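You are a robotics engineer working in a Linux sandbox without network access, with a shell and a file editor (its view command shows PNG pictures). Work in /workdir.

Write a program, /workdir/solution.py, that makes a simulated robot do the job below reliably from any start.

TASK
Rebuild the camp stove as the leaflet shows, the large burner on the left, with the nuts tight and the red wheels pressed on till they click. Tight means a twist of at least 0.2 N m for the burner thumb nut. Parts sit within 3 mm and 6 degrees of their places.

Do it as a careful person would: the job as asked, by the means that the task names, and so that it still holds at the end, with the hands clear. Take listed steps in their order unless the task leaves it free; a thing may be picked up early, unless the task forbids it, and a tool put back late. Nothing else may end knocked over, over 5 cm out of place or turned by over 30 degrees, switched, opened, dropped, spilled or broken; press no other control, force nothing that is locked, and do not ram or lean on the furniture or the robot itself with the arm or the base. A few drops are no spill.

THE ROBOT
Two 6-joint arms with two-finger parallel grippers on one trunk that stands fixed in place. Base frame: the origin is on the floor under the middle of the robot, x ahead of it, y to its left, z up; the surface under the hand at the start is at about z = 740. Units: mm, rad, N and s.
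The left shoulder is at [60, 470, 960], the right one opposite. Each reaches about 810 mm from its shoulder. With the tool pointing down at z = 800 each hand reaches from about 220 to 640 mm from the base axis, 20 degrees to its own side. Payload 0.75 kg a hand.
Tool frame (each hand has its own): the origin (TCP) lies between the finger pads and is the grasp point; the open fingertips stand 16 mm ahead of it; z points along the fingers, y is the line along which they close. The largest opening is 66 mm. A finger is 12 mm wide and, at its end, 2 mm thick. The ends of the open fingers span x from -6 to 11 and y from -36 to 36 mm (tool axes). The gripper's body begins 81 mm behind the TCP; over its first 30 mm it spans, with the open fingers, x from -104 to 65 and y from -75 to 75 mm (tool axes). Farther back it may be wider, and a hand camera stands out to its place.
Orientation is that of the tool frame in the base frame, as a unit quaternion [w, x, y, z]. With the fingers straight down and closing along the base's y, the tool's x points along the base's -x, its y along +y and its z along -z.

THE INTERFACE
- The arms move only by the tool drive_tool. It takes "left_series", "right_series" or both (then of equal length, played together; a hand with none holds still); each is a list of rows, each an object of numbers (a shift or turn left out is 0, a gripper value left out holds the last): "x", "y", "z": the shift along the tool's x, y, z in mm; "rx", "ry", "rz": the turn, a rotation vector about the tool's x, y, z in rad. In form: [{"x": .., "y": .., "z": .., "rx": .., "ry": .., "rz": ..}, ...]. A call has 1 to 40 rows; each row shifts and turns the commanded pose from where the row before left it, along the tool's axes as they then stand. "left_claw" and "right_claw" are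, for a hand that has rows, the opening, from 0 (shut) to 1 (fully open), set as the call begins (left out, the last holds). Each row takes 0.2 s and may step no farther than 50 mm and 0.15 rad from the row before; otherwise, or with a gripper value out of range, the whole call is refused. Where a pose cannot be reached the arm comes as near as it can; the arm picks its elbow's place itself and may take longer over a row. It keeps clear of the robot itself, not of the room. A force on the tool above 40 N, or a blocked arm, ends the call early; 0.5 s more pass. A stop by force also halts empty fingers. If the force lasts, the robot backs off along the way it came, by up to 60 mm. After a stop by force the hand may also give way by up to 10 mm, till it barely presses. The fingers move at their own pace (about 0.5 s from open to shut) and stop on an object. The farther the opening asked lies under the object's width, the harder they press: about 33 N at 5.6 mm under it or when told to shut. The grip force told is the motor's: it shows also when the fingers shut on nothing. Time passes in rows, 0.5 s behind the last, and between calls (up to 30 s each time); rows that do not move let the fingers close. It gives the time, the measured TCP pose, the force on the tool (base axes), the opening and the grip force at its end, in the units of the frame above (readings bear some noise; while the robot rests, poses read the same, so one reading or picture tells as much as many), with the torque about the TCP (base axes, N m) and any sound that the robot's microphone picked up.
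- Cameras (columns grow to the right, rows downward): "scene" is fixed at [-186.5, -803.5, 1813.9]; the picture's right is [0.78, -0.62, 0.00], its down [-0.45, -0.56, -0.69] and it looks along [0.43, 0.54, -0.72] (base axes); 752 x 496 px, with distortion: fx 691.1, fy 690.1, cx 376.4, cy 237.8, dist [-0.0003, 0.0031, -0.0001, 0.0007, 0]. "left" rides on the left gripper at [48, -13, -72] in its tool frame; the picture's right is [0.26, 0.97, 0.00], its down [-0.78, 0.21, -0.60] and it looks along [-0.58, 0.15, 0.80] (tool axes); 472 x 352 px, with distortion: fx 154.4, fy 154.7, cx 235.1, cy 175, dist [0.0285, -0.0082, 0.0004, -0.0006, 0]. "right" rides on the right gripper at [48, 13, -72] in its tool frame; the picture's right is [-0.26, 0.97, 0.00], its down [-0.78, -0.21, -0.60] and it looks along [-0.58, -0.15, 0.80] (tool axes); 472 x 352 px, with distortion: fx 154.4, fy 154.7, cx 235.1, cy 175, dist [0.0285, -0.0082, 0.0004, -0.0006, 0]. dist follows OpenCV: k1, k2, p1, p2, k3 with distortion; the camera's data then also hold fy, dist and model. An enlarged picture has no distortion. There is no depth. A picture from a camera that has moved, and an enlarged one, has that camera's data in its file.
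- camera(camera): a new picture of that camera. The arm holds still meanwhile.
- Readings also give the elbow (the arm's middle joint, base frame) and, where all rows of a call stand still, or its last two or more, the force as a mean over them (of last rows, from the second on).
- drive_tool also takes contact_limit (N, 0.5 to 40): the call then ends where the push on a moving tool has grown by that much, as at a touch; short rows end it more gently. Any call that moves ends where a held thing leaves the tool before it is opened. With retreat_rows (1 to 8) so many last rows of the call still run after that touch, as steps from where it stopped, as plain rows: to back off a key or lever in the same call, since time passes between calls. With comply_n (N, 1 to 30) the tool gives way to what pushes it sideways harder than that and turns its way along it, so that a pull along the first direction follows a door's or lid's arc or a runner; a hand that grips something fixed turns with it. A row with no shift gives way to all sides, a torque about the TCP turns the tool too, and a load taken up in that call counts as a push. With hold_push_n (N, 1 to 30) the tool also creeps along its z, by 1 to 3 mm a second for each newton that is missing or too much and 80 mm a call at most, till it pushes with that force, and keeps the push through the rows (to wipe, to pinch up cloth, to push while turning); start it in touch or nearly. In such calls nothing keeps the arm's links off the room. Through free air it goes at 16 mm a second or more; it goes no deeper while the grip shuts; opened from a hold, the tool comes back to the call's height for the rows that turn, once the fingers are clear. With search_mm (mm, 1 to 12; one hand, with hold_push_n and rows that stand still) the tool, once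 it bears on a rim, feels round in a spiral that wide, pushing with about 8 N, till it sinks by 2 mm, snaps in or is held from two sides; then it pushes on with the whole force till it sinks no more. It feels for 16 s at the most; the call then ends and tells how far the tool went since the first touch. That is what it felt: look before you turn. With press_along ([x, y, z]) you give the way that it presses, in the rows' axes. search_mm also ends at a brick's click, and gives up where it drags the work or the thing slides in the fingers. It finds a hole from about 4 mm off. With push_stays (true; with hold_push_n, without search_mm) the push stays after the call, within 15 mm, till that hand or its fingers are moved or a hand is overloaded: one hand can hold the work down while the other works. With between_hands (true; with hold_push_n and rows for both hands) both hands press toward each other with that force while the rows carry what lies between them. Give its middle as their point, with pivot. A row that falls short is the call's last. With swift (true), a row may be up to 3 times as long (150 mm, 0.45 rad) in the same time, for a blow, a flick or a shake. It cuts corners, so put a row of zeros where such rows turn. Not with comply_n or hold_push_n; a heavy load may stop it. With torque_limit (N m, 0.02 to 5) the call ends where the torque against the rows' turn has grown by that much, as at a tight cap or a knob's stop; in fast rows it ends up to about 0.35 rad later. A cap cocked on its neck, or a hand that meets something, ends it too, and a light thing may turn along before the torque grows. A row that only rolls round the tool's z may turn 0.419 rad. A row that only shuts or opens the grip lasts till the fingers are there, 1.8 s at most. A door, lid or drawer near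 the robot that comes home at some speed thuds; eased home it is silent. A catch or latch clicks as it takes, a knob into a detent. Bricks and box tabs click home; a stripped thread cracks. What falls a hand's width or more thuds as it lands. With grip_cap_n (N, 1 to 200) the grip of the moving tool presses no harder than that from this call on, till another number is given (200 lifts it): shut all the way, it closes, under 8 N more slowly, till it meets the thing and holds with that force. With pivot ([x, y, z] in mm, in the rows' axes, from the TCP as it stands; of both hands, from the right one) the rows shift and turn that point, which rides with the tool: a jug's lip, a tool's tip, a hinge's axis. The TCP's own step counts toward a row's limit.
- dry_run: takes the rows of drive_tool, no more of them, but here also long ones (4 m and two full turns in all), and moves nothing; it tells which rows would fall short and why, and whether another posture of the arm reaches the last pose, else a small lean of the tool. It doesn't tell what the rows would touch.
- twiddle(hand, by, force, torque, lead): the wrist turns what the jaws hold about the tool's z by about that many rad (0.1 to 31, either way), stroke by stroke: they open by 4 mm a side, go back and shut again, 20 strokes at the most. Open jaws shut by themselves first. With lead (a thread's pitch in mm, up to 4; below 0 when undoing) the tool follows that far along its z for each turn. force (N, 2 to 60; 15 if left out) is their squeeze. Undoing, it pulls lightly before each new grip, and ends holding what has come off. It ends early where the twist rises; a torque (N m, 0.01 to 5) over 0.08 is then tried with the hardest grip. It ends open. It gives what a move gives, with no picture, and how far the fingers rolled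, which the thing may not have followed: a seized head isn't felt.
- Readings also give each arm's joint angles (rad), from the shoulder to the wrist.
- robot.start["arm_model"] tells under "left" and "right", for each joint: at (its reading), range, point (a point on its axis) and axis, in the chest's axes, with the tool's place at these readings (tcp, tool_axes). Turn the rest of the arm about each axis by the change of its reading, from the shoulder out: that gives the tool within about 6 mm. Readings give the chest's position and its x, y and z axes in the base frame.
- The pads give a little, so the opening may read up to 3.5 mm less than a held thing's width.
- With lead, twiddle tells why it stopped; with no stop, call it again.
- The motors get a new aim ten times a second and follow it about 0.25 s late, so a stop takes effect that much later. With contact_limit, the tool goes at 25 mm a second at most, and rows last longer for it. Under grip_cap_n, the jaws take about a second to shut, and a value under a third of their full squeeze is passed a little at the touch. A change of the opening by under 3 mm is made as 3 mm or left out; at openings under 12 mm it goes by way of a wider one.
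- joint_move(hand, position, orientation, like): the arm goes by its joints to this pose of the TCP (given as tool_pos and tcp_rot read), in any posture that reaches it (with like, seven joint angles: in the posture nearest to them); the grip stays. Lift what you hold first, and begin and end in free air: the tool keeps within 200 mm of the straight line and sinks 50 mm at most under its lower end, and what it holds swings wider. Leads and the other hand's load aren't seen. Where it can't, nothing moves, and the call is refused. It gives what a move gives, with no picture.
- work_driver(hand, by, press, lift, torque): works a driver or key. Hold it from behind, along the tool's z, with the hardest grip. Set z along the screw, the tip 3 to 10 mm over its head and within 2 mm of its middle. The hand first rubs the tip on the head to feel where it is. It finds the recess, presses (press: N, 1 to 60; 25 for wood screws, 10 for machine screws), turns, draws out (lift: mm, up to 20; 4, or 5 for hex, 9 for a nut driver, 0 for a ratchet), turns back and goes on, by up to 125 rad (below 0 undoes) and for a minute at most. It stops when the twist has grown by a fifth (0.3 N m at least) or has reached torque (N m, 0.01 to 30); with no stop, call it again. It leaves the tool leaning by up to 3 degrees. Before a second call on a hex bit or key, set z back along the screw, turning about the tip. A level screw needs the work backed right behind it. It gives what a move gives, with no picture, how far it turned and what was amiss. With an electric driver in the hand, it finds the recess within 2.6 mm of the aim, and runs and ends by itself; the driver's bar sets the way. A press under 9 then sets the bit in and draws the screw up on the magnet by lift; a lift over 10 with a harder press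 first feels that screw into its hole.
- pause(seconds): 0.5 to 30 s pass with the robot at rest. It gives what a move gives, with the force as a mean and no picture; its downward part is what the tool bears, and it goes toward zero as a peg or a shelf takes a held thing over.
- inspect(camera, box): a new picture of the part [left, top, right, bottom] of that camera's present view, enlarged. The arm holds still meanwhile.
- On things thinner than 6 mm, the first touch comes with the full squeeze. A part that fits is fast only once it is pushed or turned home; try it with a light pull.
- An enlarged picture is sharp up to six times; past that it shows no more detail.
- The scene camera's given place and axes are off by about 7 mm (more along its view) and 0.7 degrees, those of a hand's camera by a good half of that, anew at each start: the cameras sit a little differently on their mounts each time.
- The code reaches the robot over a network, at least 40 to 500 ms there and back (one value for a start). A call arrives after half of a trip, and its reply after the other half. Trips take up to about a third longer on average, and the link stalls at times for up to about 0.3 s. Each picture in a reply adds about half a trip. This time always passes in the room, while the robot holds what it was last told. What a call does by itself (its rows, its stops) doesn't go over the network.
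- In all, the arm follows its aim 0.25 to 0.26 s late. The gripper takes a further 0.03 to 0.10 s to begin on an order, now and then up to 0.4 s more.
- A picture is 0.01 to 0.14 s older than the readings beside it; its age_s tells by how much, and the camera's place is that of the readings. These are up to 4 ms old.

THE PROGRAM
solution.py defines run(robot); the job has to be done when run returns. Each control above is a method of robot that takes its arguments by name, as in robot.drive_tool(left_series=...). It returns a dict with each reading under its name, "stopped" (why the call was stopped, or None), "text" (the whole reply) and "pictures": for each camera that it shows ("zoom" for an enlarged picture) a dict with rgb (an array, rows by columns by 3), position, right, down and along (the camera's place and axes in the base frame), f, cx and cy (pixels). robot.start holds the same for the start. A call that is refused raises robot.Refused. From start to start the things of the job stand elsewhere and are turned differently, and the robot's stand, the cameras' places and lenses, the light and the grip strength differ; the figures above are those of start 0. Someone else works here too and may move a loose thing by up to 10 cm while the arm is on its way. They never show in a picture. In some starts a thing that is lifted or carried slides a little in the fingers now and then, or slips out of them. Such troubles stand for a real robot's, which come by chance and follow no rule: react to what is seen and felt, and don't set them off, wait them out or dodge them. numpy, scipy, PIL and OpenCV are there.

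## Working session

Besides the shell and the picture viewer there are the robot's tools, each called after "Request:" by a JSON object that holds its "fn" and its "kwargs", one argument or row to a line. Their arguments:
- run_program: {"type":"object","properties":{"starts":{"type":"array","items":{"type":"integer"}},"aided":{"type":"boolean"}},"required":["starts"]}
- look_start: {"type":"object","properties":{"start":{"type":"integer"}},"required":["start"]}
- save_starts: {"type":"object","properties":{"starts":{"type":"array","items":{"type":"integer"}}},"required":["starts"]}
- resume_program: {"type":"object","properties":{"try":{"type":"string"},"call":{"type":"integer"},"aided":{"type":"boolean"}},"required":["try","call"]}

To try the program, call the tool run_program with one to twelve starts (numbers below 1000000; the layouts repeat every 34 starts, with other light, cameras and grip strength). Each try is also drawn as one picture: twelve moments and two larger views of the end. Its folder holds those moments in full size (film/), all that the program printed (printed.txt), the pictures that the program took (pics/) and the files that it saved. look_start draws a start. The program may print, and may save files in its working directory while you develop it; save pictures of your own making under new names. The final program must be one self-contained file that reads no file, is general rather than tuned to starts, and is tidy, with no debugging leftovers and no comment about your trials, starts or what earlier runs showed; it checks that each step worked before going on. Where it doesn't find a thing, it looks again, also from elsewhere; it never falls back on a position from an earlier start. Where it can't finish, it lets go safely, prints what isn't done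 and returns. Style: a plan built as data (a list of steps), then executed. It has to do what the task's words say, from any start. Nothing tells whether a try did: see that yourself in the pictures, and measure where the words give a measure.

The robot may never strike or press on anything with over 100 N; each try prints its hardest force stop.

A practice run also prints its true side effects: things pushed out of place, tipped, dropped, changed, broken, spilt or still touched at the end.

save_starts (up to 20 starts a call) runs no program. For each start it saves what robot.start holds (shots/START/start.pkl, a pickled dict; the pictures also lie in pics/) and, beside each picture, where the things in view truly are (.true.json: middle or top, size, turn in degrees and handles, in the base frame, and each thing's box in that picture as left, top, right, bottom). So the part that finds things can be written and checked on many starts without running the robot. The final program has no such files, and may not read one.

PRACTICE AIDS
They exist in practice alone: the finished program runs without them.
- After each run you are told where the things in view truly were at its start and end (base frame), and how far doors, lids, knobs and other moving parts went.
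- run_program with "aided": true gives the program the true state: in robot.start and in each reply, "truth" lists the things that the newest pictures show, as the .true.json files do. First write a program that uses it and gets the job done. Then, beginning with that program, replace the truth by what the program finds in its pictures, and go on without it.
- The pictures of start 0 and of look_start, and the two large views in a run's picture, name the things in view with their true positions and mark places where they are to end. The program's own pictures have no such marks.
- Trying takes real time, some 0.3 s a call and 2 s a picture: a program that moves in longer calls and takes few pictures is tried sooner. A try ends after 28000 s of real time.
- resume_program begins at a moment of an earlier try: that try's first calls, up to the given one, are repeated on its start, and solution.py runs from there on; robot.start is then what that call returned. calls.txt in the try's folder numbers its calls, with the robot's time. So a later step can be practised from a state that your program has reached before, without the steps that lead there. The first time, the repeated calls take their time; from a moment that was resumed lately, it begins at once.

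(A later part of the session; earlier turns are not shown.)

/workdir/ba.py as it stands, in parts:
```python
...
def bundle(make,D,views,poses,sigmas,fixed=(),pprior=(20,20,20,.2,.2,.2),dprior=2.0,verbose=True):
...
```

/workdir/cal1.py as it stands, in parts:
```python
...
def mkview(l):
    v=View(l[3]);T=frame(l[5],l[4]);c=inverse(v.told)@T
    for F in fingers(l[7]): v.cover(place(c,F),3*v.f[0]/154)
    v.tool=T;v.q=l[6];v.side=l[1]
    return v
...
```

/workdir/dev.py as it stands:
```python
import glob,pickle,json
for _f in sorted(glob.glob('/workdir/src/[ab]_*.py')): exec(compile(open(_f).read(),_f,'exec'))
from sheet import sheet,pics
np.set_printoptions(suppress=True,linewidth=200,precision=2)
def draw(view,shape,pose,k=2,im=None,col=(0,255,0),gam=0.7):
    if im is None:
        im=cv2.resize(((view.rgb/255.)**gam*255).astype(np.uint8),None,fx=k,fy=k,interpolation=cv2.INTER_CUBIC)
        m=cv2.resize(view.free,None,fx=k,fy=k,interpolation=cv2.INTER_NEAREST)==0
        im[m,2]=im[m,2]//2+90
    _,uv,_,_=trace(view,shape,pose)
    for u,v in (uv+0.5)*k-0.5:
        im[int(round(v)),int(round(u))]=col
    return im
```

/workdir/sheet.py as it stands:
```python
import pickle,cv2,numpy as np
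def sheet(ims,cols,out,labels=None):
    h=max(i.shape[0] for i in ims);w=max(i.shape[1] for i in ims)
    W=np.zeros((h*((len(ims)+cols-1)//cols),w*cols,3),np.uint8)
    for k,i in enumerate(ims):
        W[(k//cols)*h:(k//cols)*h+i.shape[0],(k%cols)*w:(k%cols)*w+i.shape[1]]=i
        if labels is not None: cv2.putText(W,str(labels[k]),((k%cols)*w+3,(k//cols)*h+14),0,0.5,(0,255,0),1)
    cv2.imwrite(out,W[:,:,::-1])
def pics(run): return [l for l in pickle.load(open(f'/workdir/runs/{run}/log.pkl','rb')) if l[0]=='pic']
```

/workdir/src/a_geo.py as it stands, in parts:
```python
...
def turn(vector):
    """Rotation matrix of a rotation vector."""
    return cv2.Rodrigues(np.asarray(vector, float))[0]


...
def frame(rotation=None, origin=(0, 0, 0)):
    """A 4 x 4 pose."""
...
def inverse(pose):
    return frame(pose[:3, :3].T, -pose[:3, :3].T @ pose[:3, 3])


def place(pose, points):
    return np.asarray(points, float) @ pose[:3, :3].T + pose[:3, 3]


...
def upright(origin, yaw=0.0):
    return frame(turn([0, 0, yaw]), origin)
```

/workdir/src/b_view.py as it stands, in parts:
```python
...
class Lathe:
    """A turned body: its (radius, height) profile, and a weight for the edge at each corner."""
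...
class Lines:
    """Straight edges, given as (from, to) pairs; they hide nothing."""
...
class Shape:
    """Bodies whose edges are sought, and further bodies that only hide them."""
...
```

```bash
cd /workdir && cat > /tmp/l.py <<'E'
import sys;sys.path.insert(0,'/workdir')
from dev import *
for run in ['009_start4','009_start19','009_start8']:
    L=[l for l in pics(run) if isinstance(l[2],tuple)]
    print(run,[(l[2][1][:14],l[2][2]['tilt'],int(l[3]['f'])) for l in L])
L=[l for l in pics('009_start4') if isinstance(l[2],tuple)]
sheet([cv2.resize(l[3]['rgb'],None,fx=.7,fy=.7,interpolation=cv2.INTER_AREA) for l in L],6,'/tmp/a.png',[l[2][1] for l in L])
for run in ['005_start0','006_start0']:
    print([(i,l[2],int(l[3]['f'])) for i,l in enumerate(pics(run))])
E
python3 /tmp/l.py
```

```text
009_start4 [('large burner d', 0, 315), ('large burner d', 0, 268), ('large ribbed r', 0, 441), ('large ribbed r', 0, 376), ('large plain ri', 10, 415), ('large plain ri', 10, 425), ('large burner p', 13, 520), ('large burner p', 13, 414), ('pan support', 0, 406), ('pan support', 0, 366), ('burner thumb n', 0, 869), ('burner thumb n', 0, 693), ('gas control wh', 0, 761), ('gas control wh', 0, 613), ('small burner d', 0, 349), ('small burner d', 0, 310), ('small ribbed r', 0, 526), ('small ribbed r', 0, 449), ('small plain ri', 0, 516), ('small plain ri', 0, 442), ('small burner p', 0, 497), ('small burner p', 0, 435), ('pan support', 0, 333), ('pan support', 0, 328), ('burner thumb n', 0, 709), ('burner thumb n', 0, 626)]
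009_start19 [('large burner d', 8, 264), ('large ribbed r', 0, 435), ('large ribbed r', 0, 373), ('large plain ri', 13, 428), ('large plain ri', 13, 391), ('large burner p', 0, 470), ('large burner p', 0, 383), ('pan support', 6, 342), ('burner thumb n', 0, 777), ('burner thumb n', 0, 637), ('gas control wh', 20, 671), ('gas control wh', 20, 551), ('small burner d', 0, 347), ('small burner d', 0, 299), ('small ribbed r', 0, 522), ('small ribbed r', 0, 450), ('small plain ri', 0, 521), ('small plain ri', 0, 448), ('small burner p', 0, 503), ('small burner p', 0, 437), ('pan support', 8, 333), ('pan support', 8, 329), ('burner thumb n', 0, 692), ('burner thumb n', 0, 599)]
009_start8 [('large burner d', 0, 320), ('large burner d', 0, 281), ('large ribbed r', 0, 444), ('large ribbed r', 0, 387), ('large plain ri', 11, 402), ('large plain ri', 11, 454), ('large burner p', 17, 590), ('large burner p', 17, 459), ('pan support', 0, 437), ('pan support', 0, 390), ('burner thumb n', 0, 929), ('burner thumb n', 0, 741), ('gas control wh', 0, 821), ('gas control wh', 0, 651), ('small burner d', 0, 354), ('small burner d', 0, 302), ('small ribbed r', 0, 526), ('small ribbed r', 0, 456), ('small plain ri', 0, 527), ('small plain ri', 0, 451), ('small burner p', 0, 346), ('small burner p', 0, 347), ('pan support', 7, 250), ('pan support', 7, 301), ('gas control wh', 0, 419), ('gas control wh', 0, 462)]
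[(0, '', 154), (1, '', 311), (2, '', 154), (3, '', 311), (4, '', 154), (5, '', 311), (6, '', 154), (7, '', 311), (8, '', 154), (9, '', 311), (10, '', 154), (11, '', 311), (12, '', 154), (13, '', 311), (14, '', 154), (15, '', 311), (16, '', 154), (17, '', 311), (18, '', 407), (19, '', 407), (20, '', 407), (21, '', 407), (22, '', 407), (23, '', 407), (24, '', 154), (25, '', 311), (26, '', 154), (27, '', 154)]
[(0, '', 154), (1, '', 839), (2, '', 528), (3, '', 154), (4, '', 271), (5, '', 154), (6, '', 921), (7, '', 154), (8, '', 1291), (9, '', 154), (10, '', 263), (11, '', 263), (12, '', 263), (13, '', 154), (14, '', 345), (15, '', 154), (16, '', 498), (17, '', 154), (18, '', 386), (19, '', 154), (20, '', 466), (21, '', 154), (22, '', 588)]
```

View /tmp/a.png

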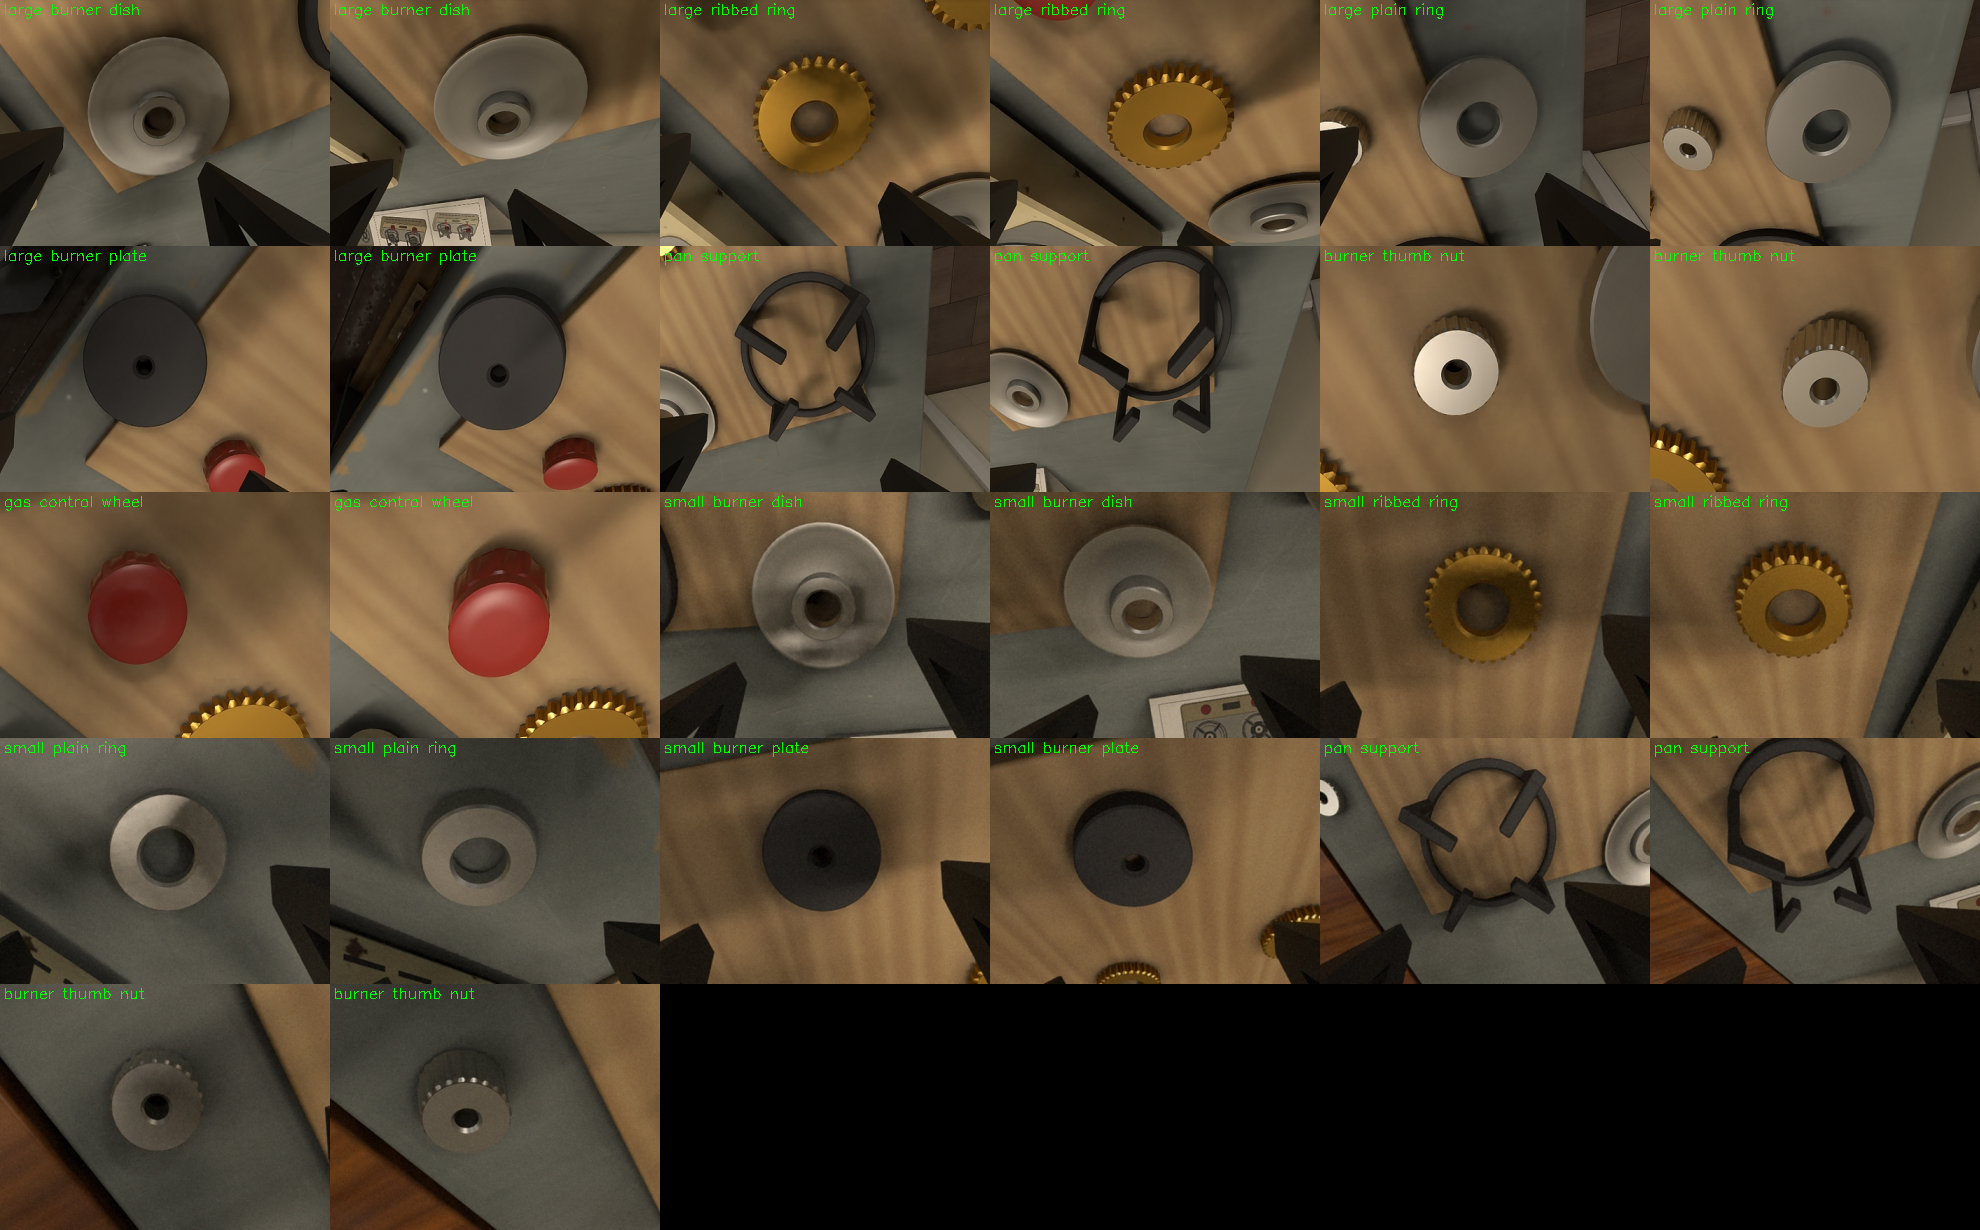

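```bash
cd /workdir && cat > /tmp/l.py <<'E'
import sys;sys.path.insert(0,'/workdir')
from dev import *
L=[l for l in pics('009_start4') if isinstance(l[2],tuple)]
M=[l for l in pics('009_start8') if isinstance(l[2],tuple)]
g=lambda l:cv2.resize(((l[3]['rgb']/255.)**.6*255).astype(np.uint8),None,fx=1.4,fy=1.4,interpolation=cv2.INTER_CUBIC)
sheet([g(l) for l in [L[1],M[1],L[15],L[3],L[9],M[9],L[11],L[13],M[13]]],3,'/tmp/a.png')
E
python3 /tmp/l.py
```

```text
(no output)
```

View /tmp/a.png

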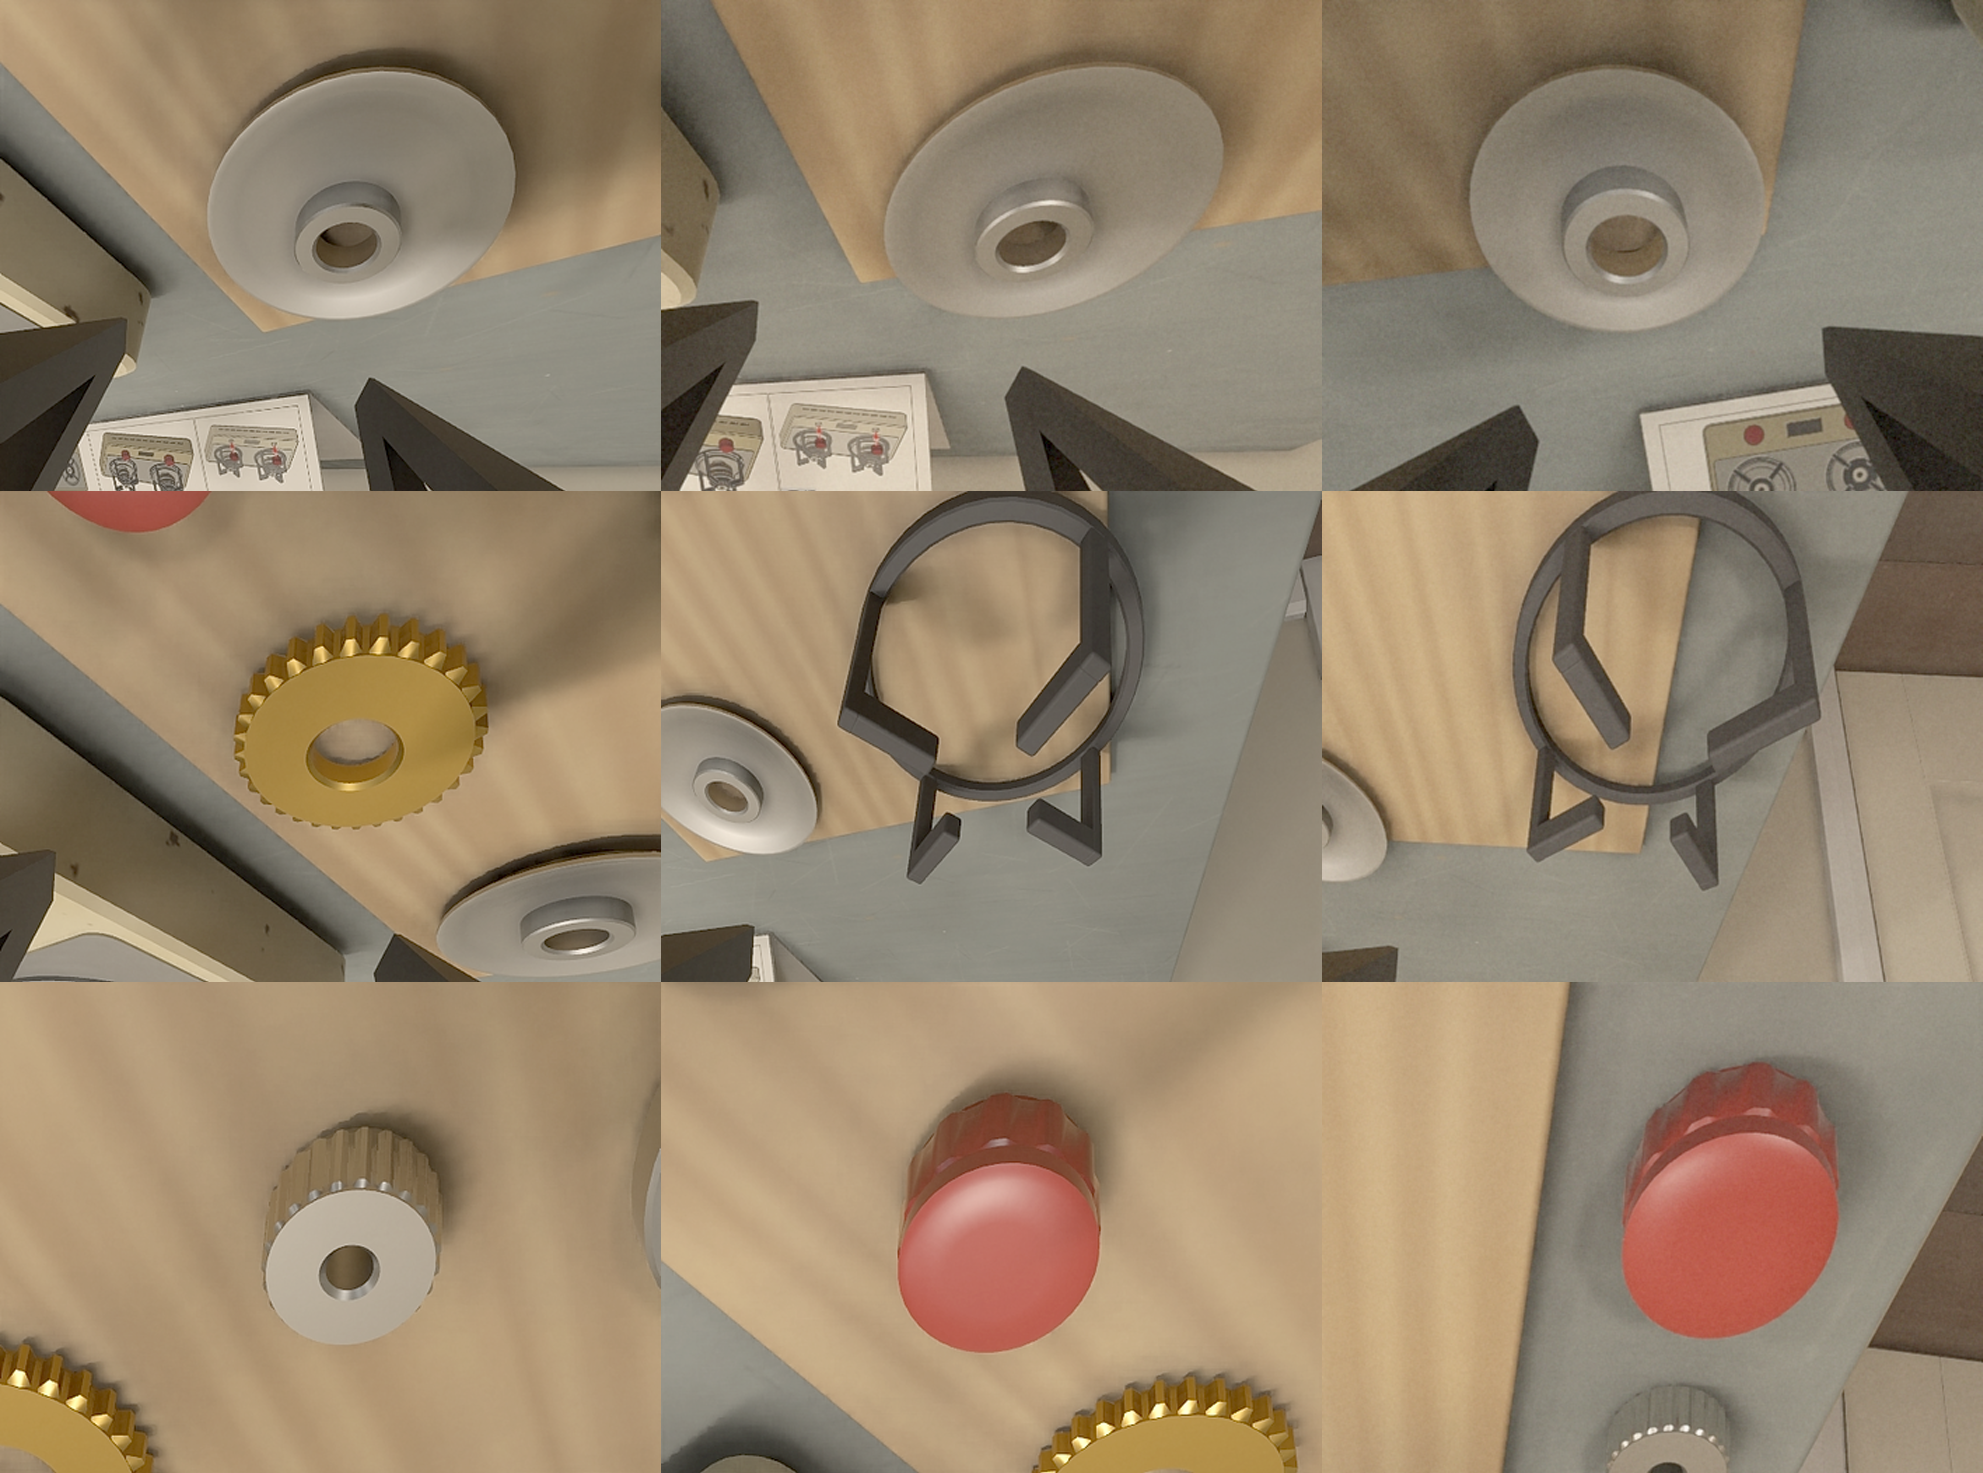

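```bash
cd /workdir && cat > prof.py <<'E'
from dev import *
from ba import bundle
from cal1 import mkview
class Blocks:
    """Boxes, each given as a pose and half sizes."""
    def __init__(self, boxes, weight=1.0, pitch=3.0):
        self.boxes=[(inverse(p),np.array(h,float)) for p,h in boxes];seg=[]
        for p,h in boxes:
            for ax in range(3):
                for a in (-1,1):
                    for b in (-1,1):
                        e=np.roll([[-1,a,b],[1,a,b]],ax,1)*np.array(h);seg.append(place(p,e))
        self.lines=Lines(seg,weight,pitch)
    def curves(self,eye): return self.lines.curves(eye)
    def hides(self,points,eye):
        hid=np.zeros(len(points),bool)
        for back,h in self.boxes:
            s=place(back,points);w=place(back,eye)-s;w=np.where(abs(w)<1e-6,1e-6,w)
            t=np.sort(np.stack([(-(h-.2)-s)/w,((h-.2)-s)/w]),0)
            hid|=np.maximum(t[0].max(1),0)<t[1].min(1)
        return hid
def O(D): return type('o',(),D)
def dish(R):
    def mk(D):
        g=O(D);return Shape([Lathe([(g.b,0,.3),(R-14,0,0),(R,g.zr-1.2,.5),(R,g.zr,1),(R-1,g.zr,0),(R-14,g.zf,0),(g.h,g.zf,.5),(g.h,11.3,.5),(g.h2,12,.5),(g.c,12,1),(g.b,g.cz,1),(g.b,0,0)],pitch=1.5)])
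    return mk,dict(b=9.5,zr=6,zf=2.5,h=16,h2=15.3,c=10.5,cz=11)
def ring(R):
    def mk(D):
        g=O(D);return Shape([Lathe([(g.c,0,0),(R,0,.5),(R,7.5,.5),(g.t,8,1),(g.c,8,1),(g.b,g.cz,1),(g.b,g.lz,1),(g.c,0,0)],pitch=1.5)])
    return mk,dict(b=9.5,t=R-.5,c=10.5,cz=7,lz=1)
def rib(R):
    def mk(D):
        g=O(D);return Shape([Lathe([(g.c,0,0),(R-1,0,.2),(R-1,6.5,.1),(g.t,8,1),(g.c,8,1),(g.b,g.cz,1),(g.b,g.lz,1),(g.c,0,0)],pitch=1.5)])
    return mk,dict(b=9.5,t=R-2.5,c=10.5,cz=7,lz=1)
def plate(R):
    def mk(D):
        g=O(D);return Shape([Lathe([(g.c,0,0),(R,0,1),(R,7.5,1),(g.t,8,.3),(g.c,8,1),(g.b,g.cz,1),(g.b,g.lz,1),(g.c,0,0)],pitch=1.5)])
    return mk,dict(b=3.5,t=R-.5,c=4.7,cz=7,lz=1)
def nut():
    def mk(D):
        g=O(D);return Shape([Lathe([(g.c,0,0),(12.2,0.5,.3),(12.2,11,.2),(g.t,12,1),(g.c,12,1),(g.b,g.cz,1),(g.b,g.lz,0),(g.c,0,0)],pitch=1)])
    return mk,dict(b=3.1,t=11.3,c=4,cz=11.2,lz=1)
def wheel():
    def mk(D):
        g=O(D);return Shape([Lathe([(0,0,0),(15.6,0,1),(15.6,12,.1),(g.t,g.tz,1),(8,17,0),(0,17,0)],pitch=1)])
    return mk,dict(t=15,tz=15.5)
def support():
    def mk(D):
        g=O(D);B=[]
        for k in range(4):
            T=upright([0,0,0],k*np.pi/2)
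            B+=[(T@frame(None,[(g.lo+g.li)/2,0,33]),[(g.lo-g.li)/2,g.w,33]),(T@frame(None,[(g.lo+g.ai)/2,0,(66+g.az)/2]),[(g.lo-g.ai)/2,g.w2,(66-g.az)/2])]
        return Shape([Lathe([(g.ri,0,1),(56,0,1),(56,g.h,1),(g.ri,g.h,1),(g.ri,0,0)]),Blocks(B)])
    return mk,dict(ri=50.5,h=8,lo=56,li=50,w=3,w2=3,ai=22,az=58)
M={'large burner dish':dish(46),'small burner dish':dish(38),'large plain ring':ring(28),'small plain ring':ring(21),'large ribbed ring':rib(28),'small ribbed ring':rib(21),'large burner plate':plate(29),'small burner plate':plate(22),'burner thumb nut':nut(),'gas control wheel':wheel(),'pan support':support()}
if __name__=='__main__':
  import sys
  L=[l for r in ['009_start4','009_start19'] for l in pics(r) if isinstance(l[2],tuple)]+[l for l in pics('009_start8') if isinstance(l[2],tuple)][:14]
  ims=[]
  for n,(mk,D) in M.items():
    if len(sys.argv)>1 and sys.argv[1] not in n: continue
    S=mk(D);V=[];P=[]
    for l in L:
        if l[2][1]!=n:continue
        t=l[2][2];v=mkview(l);best=None
        c=np.array(t['centre'])-[0,0,t['size'][2]/2]
        for rx in (-.08,-.04,0,.04,.08):
          for ry in (-.08,-.04,0,.04,.08):
           for yw in ((0,) if 'supp' not in n else (0,np.pi/4)):
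            g=frame(turn([rx,ry,0]))@inverse(v.told)@upright(c,np.radians(t['yaw'])+yw)
            f=fit(v,S,g,[10,10,6,.15,.15,.1],blur=3*v.f[0]/154)
            if best is None or f.score>best.score:best=f
        print(n,round(best.score,2),end=' | ');V.append(v);P.append(best.pose)
    print()
    D,P=bundle(mk,D,V,P,[.8,.6,.5,.4,.3,.3,.25,.2,.2],dprior=1.5)
    ims+=[draw(v,mk(D),p,1) for v,p in list(zip(V,P))[:2]]
  sheet(ims,4,'/tmp/a.png')
E
time python3 prof.py
```

```text
large burner dish 0.72 | large burner dish 0.65 | large burner dish 0.56 | large burner dish 0.63 | large burner dish 0.56 | 
0.672 {'b': 9.84, 'zr': 7.16, 'zf': 2.9, 'h': 16.96, 'h2': 16.37, 'c': 10.93, 'cz': 10.53}
small burner dish 0.62 | small burner dish 0.54 | small burner dish 0.61 | small burner dish 0.58 | 
0.584 {'b': 9.84, 'zr': 6.92, 'zf': 1.84, 'h': 16.47, 'h2': 16.44, 'c': 10.97, 'cz': 10.28}
large plain ring 0.66 | large plain ring 0.64 | large plain ring 0.69 | large plain ring 0.71 | large plain ring 0.67 | large plain ring 0.66 | 
0.673 {'b': 9.86, 't': 27.67, 'c': 11.05, 'cz': 6.73, 'lz': 1.2}
small plain ring 0.52 | small plain ring 0.49 | small plain ring 0.52 | small plain ring 0.5 | 
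0.571 {'b': 9.97, 't': 21.04, 'c': 11.25, 'cz': 7.02, 'lz': 1.38}
large ribbed ring 0.57 | large ribbed ring 0.59 | large ribbed ring 0.53 | large ribbed ring 0.55 | large ribbed ring 0.42 | large ribbed ring 0.52 | 
0.484 {'b': 9.53, 't': 24.54, 'c': 10.59, 'cz': 6.58, 'lz': 1.25}
small ribbed ring 0.44 | small ribbed ring 0.58 | small ribbed ring 0.52 | small ribbed ring 0.59 | 
0.463 {'b': 9.34, 't': 18.12, 'c': 10.44, 'cz': 6.61, 'lz': 1.38}
large burner plate 0.75 | large burner plate 0.78 | large burner plate 0.74 | large burner plate 0.73 | large burner plate 0.73 | large burner plate 0.69 | 
0.73 {'b': 3.81, 't': 28.34, 'c': 5.35, 'cz': 6.55, 'lz': 1.56}
small burner plate 0.61 | small burner plate 0.63 | small burner plate 0.6 | small burner plate 0.64 | 
0.623 {'b': 4.0, 't': 22.05, 'c': 4.15, 'cz': 6.88, 'lz': 0.03}
burner thumb nut 0.8 | burner thumb nut 0.77 | burner thumb nut 0.58 | burner thumb nut 0.55 | burner thumb nut 0.6 | burner thumb nut 0.65 | burner thumb nut 0.53 | burner thumb nut 0.64 | burner thumb nut 0.55 | burner thumb nut 0.59 | 
0.538 {'b': 3.21, 't': 11.3, 'c': 4.09, 'cz': 10.9, 'lz': 1.0}
gas control wheel 0.67 | gas control wheel 0.66 | gas control wheel 0.84 | gas control wheel 0.71 | gas control wheel 0.63 | gas control wheel 0.59 | 
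0.708 {'t': 15.69, 'tz': 15.46}
pan support 0.61 | pan support 0.58 | pan support 0.52 | pan support 0.47 | pan support 0.55 | pan support 0.48 | pan support 0.5 | pan support 0.54 | pan support 0.54 | 
0.616 {'ri': 50.01, 'h': 6.5, 'lo': 55.67, 'li': 50.92, 'w': 3.67, 'w2': 3.75, 'ai': 22.26, 'az': 55.28}
real	1m31.821s
user	1m31.843s
sys	0m0.148s
```

View /tmp/a.png

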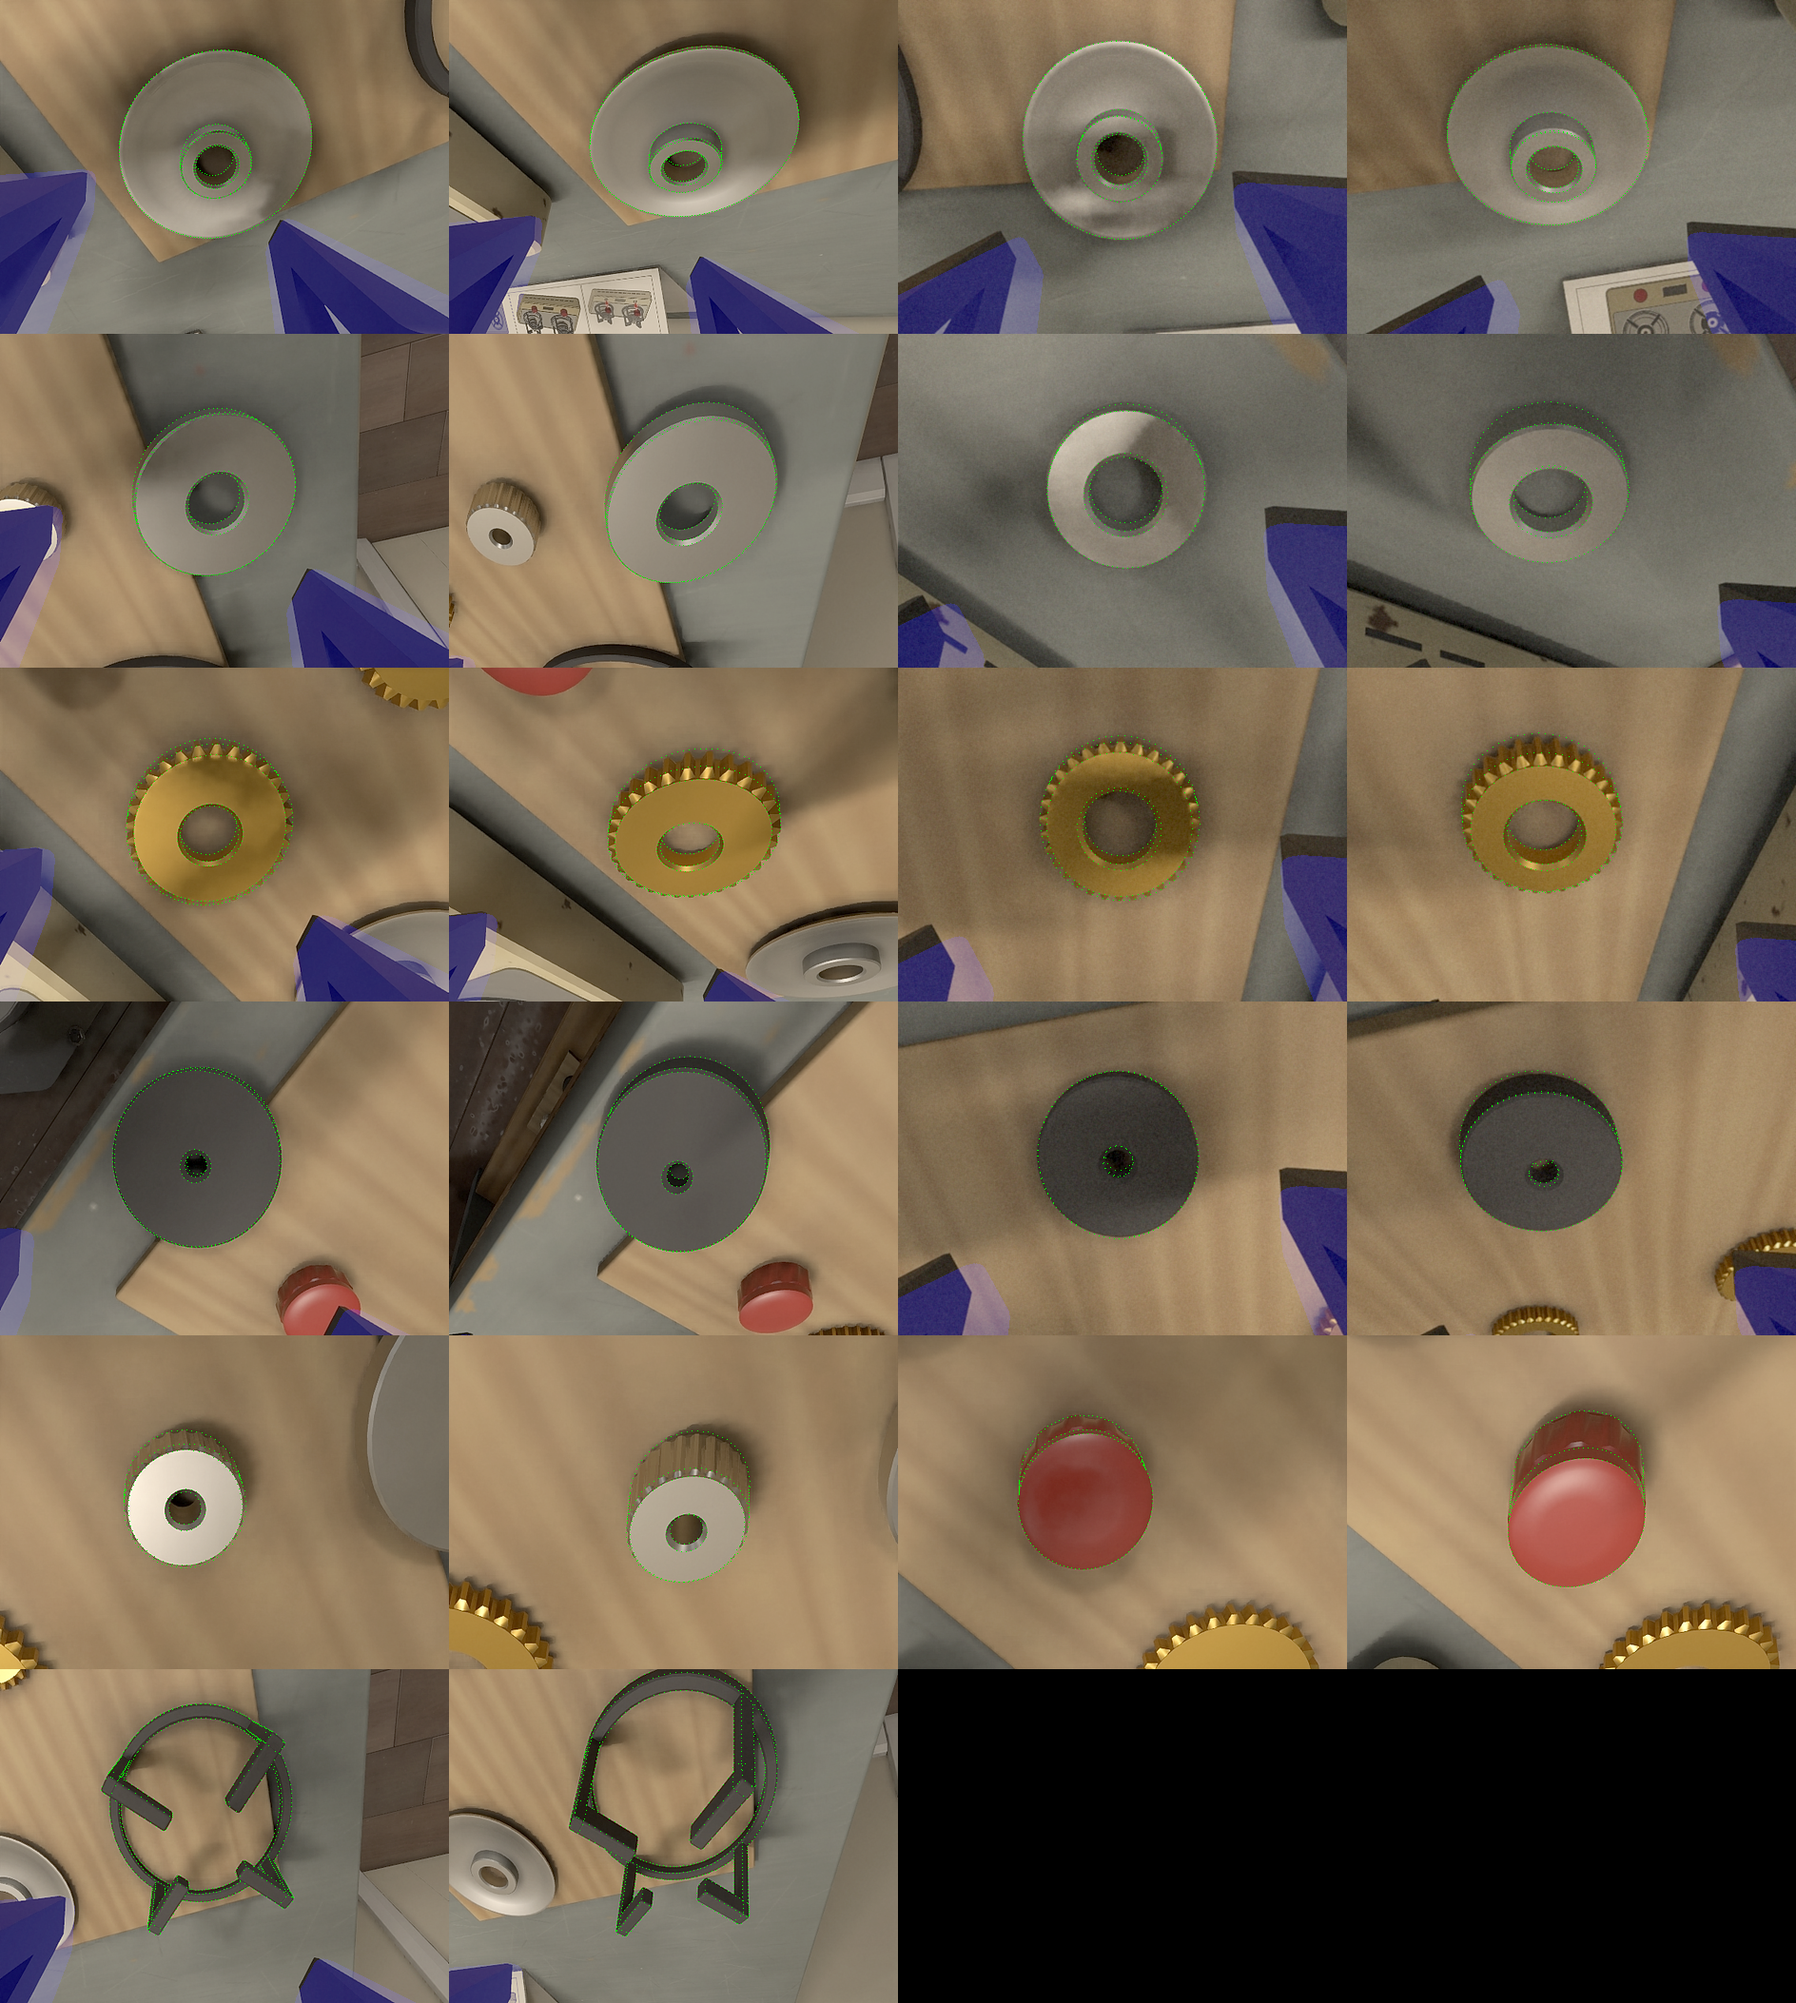

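```bash
cd /workdir && cat > /tmp/l.py <<'E'
import sys;sys.path.insert(0,'/workdir')
from dev import *
L=[l for l in pics('009_start4') if l[2]=='finger']
C=[l for l in pics('009_start4') if l[2]=='cal' and l[3]['f']<160]
g=lambda l,k=1:cv2.resize(((l[3]['rgb']/255.)**.45*255).astype(np.uint8),None,fx=k,fy=k,interpolation=cv2.INTER_CUBIC)
print([l[7] for l in L])
sheet([g(l) for l in L[:4]+C[:4]+L[4:]+C[4:]],4,'/tmp/a.png')
E
python3 /tmp/l.py
```

```text
[0.0, 22.9, 45.9, 65.9, 0.0, 22.9, 45.9, 65.9]
```

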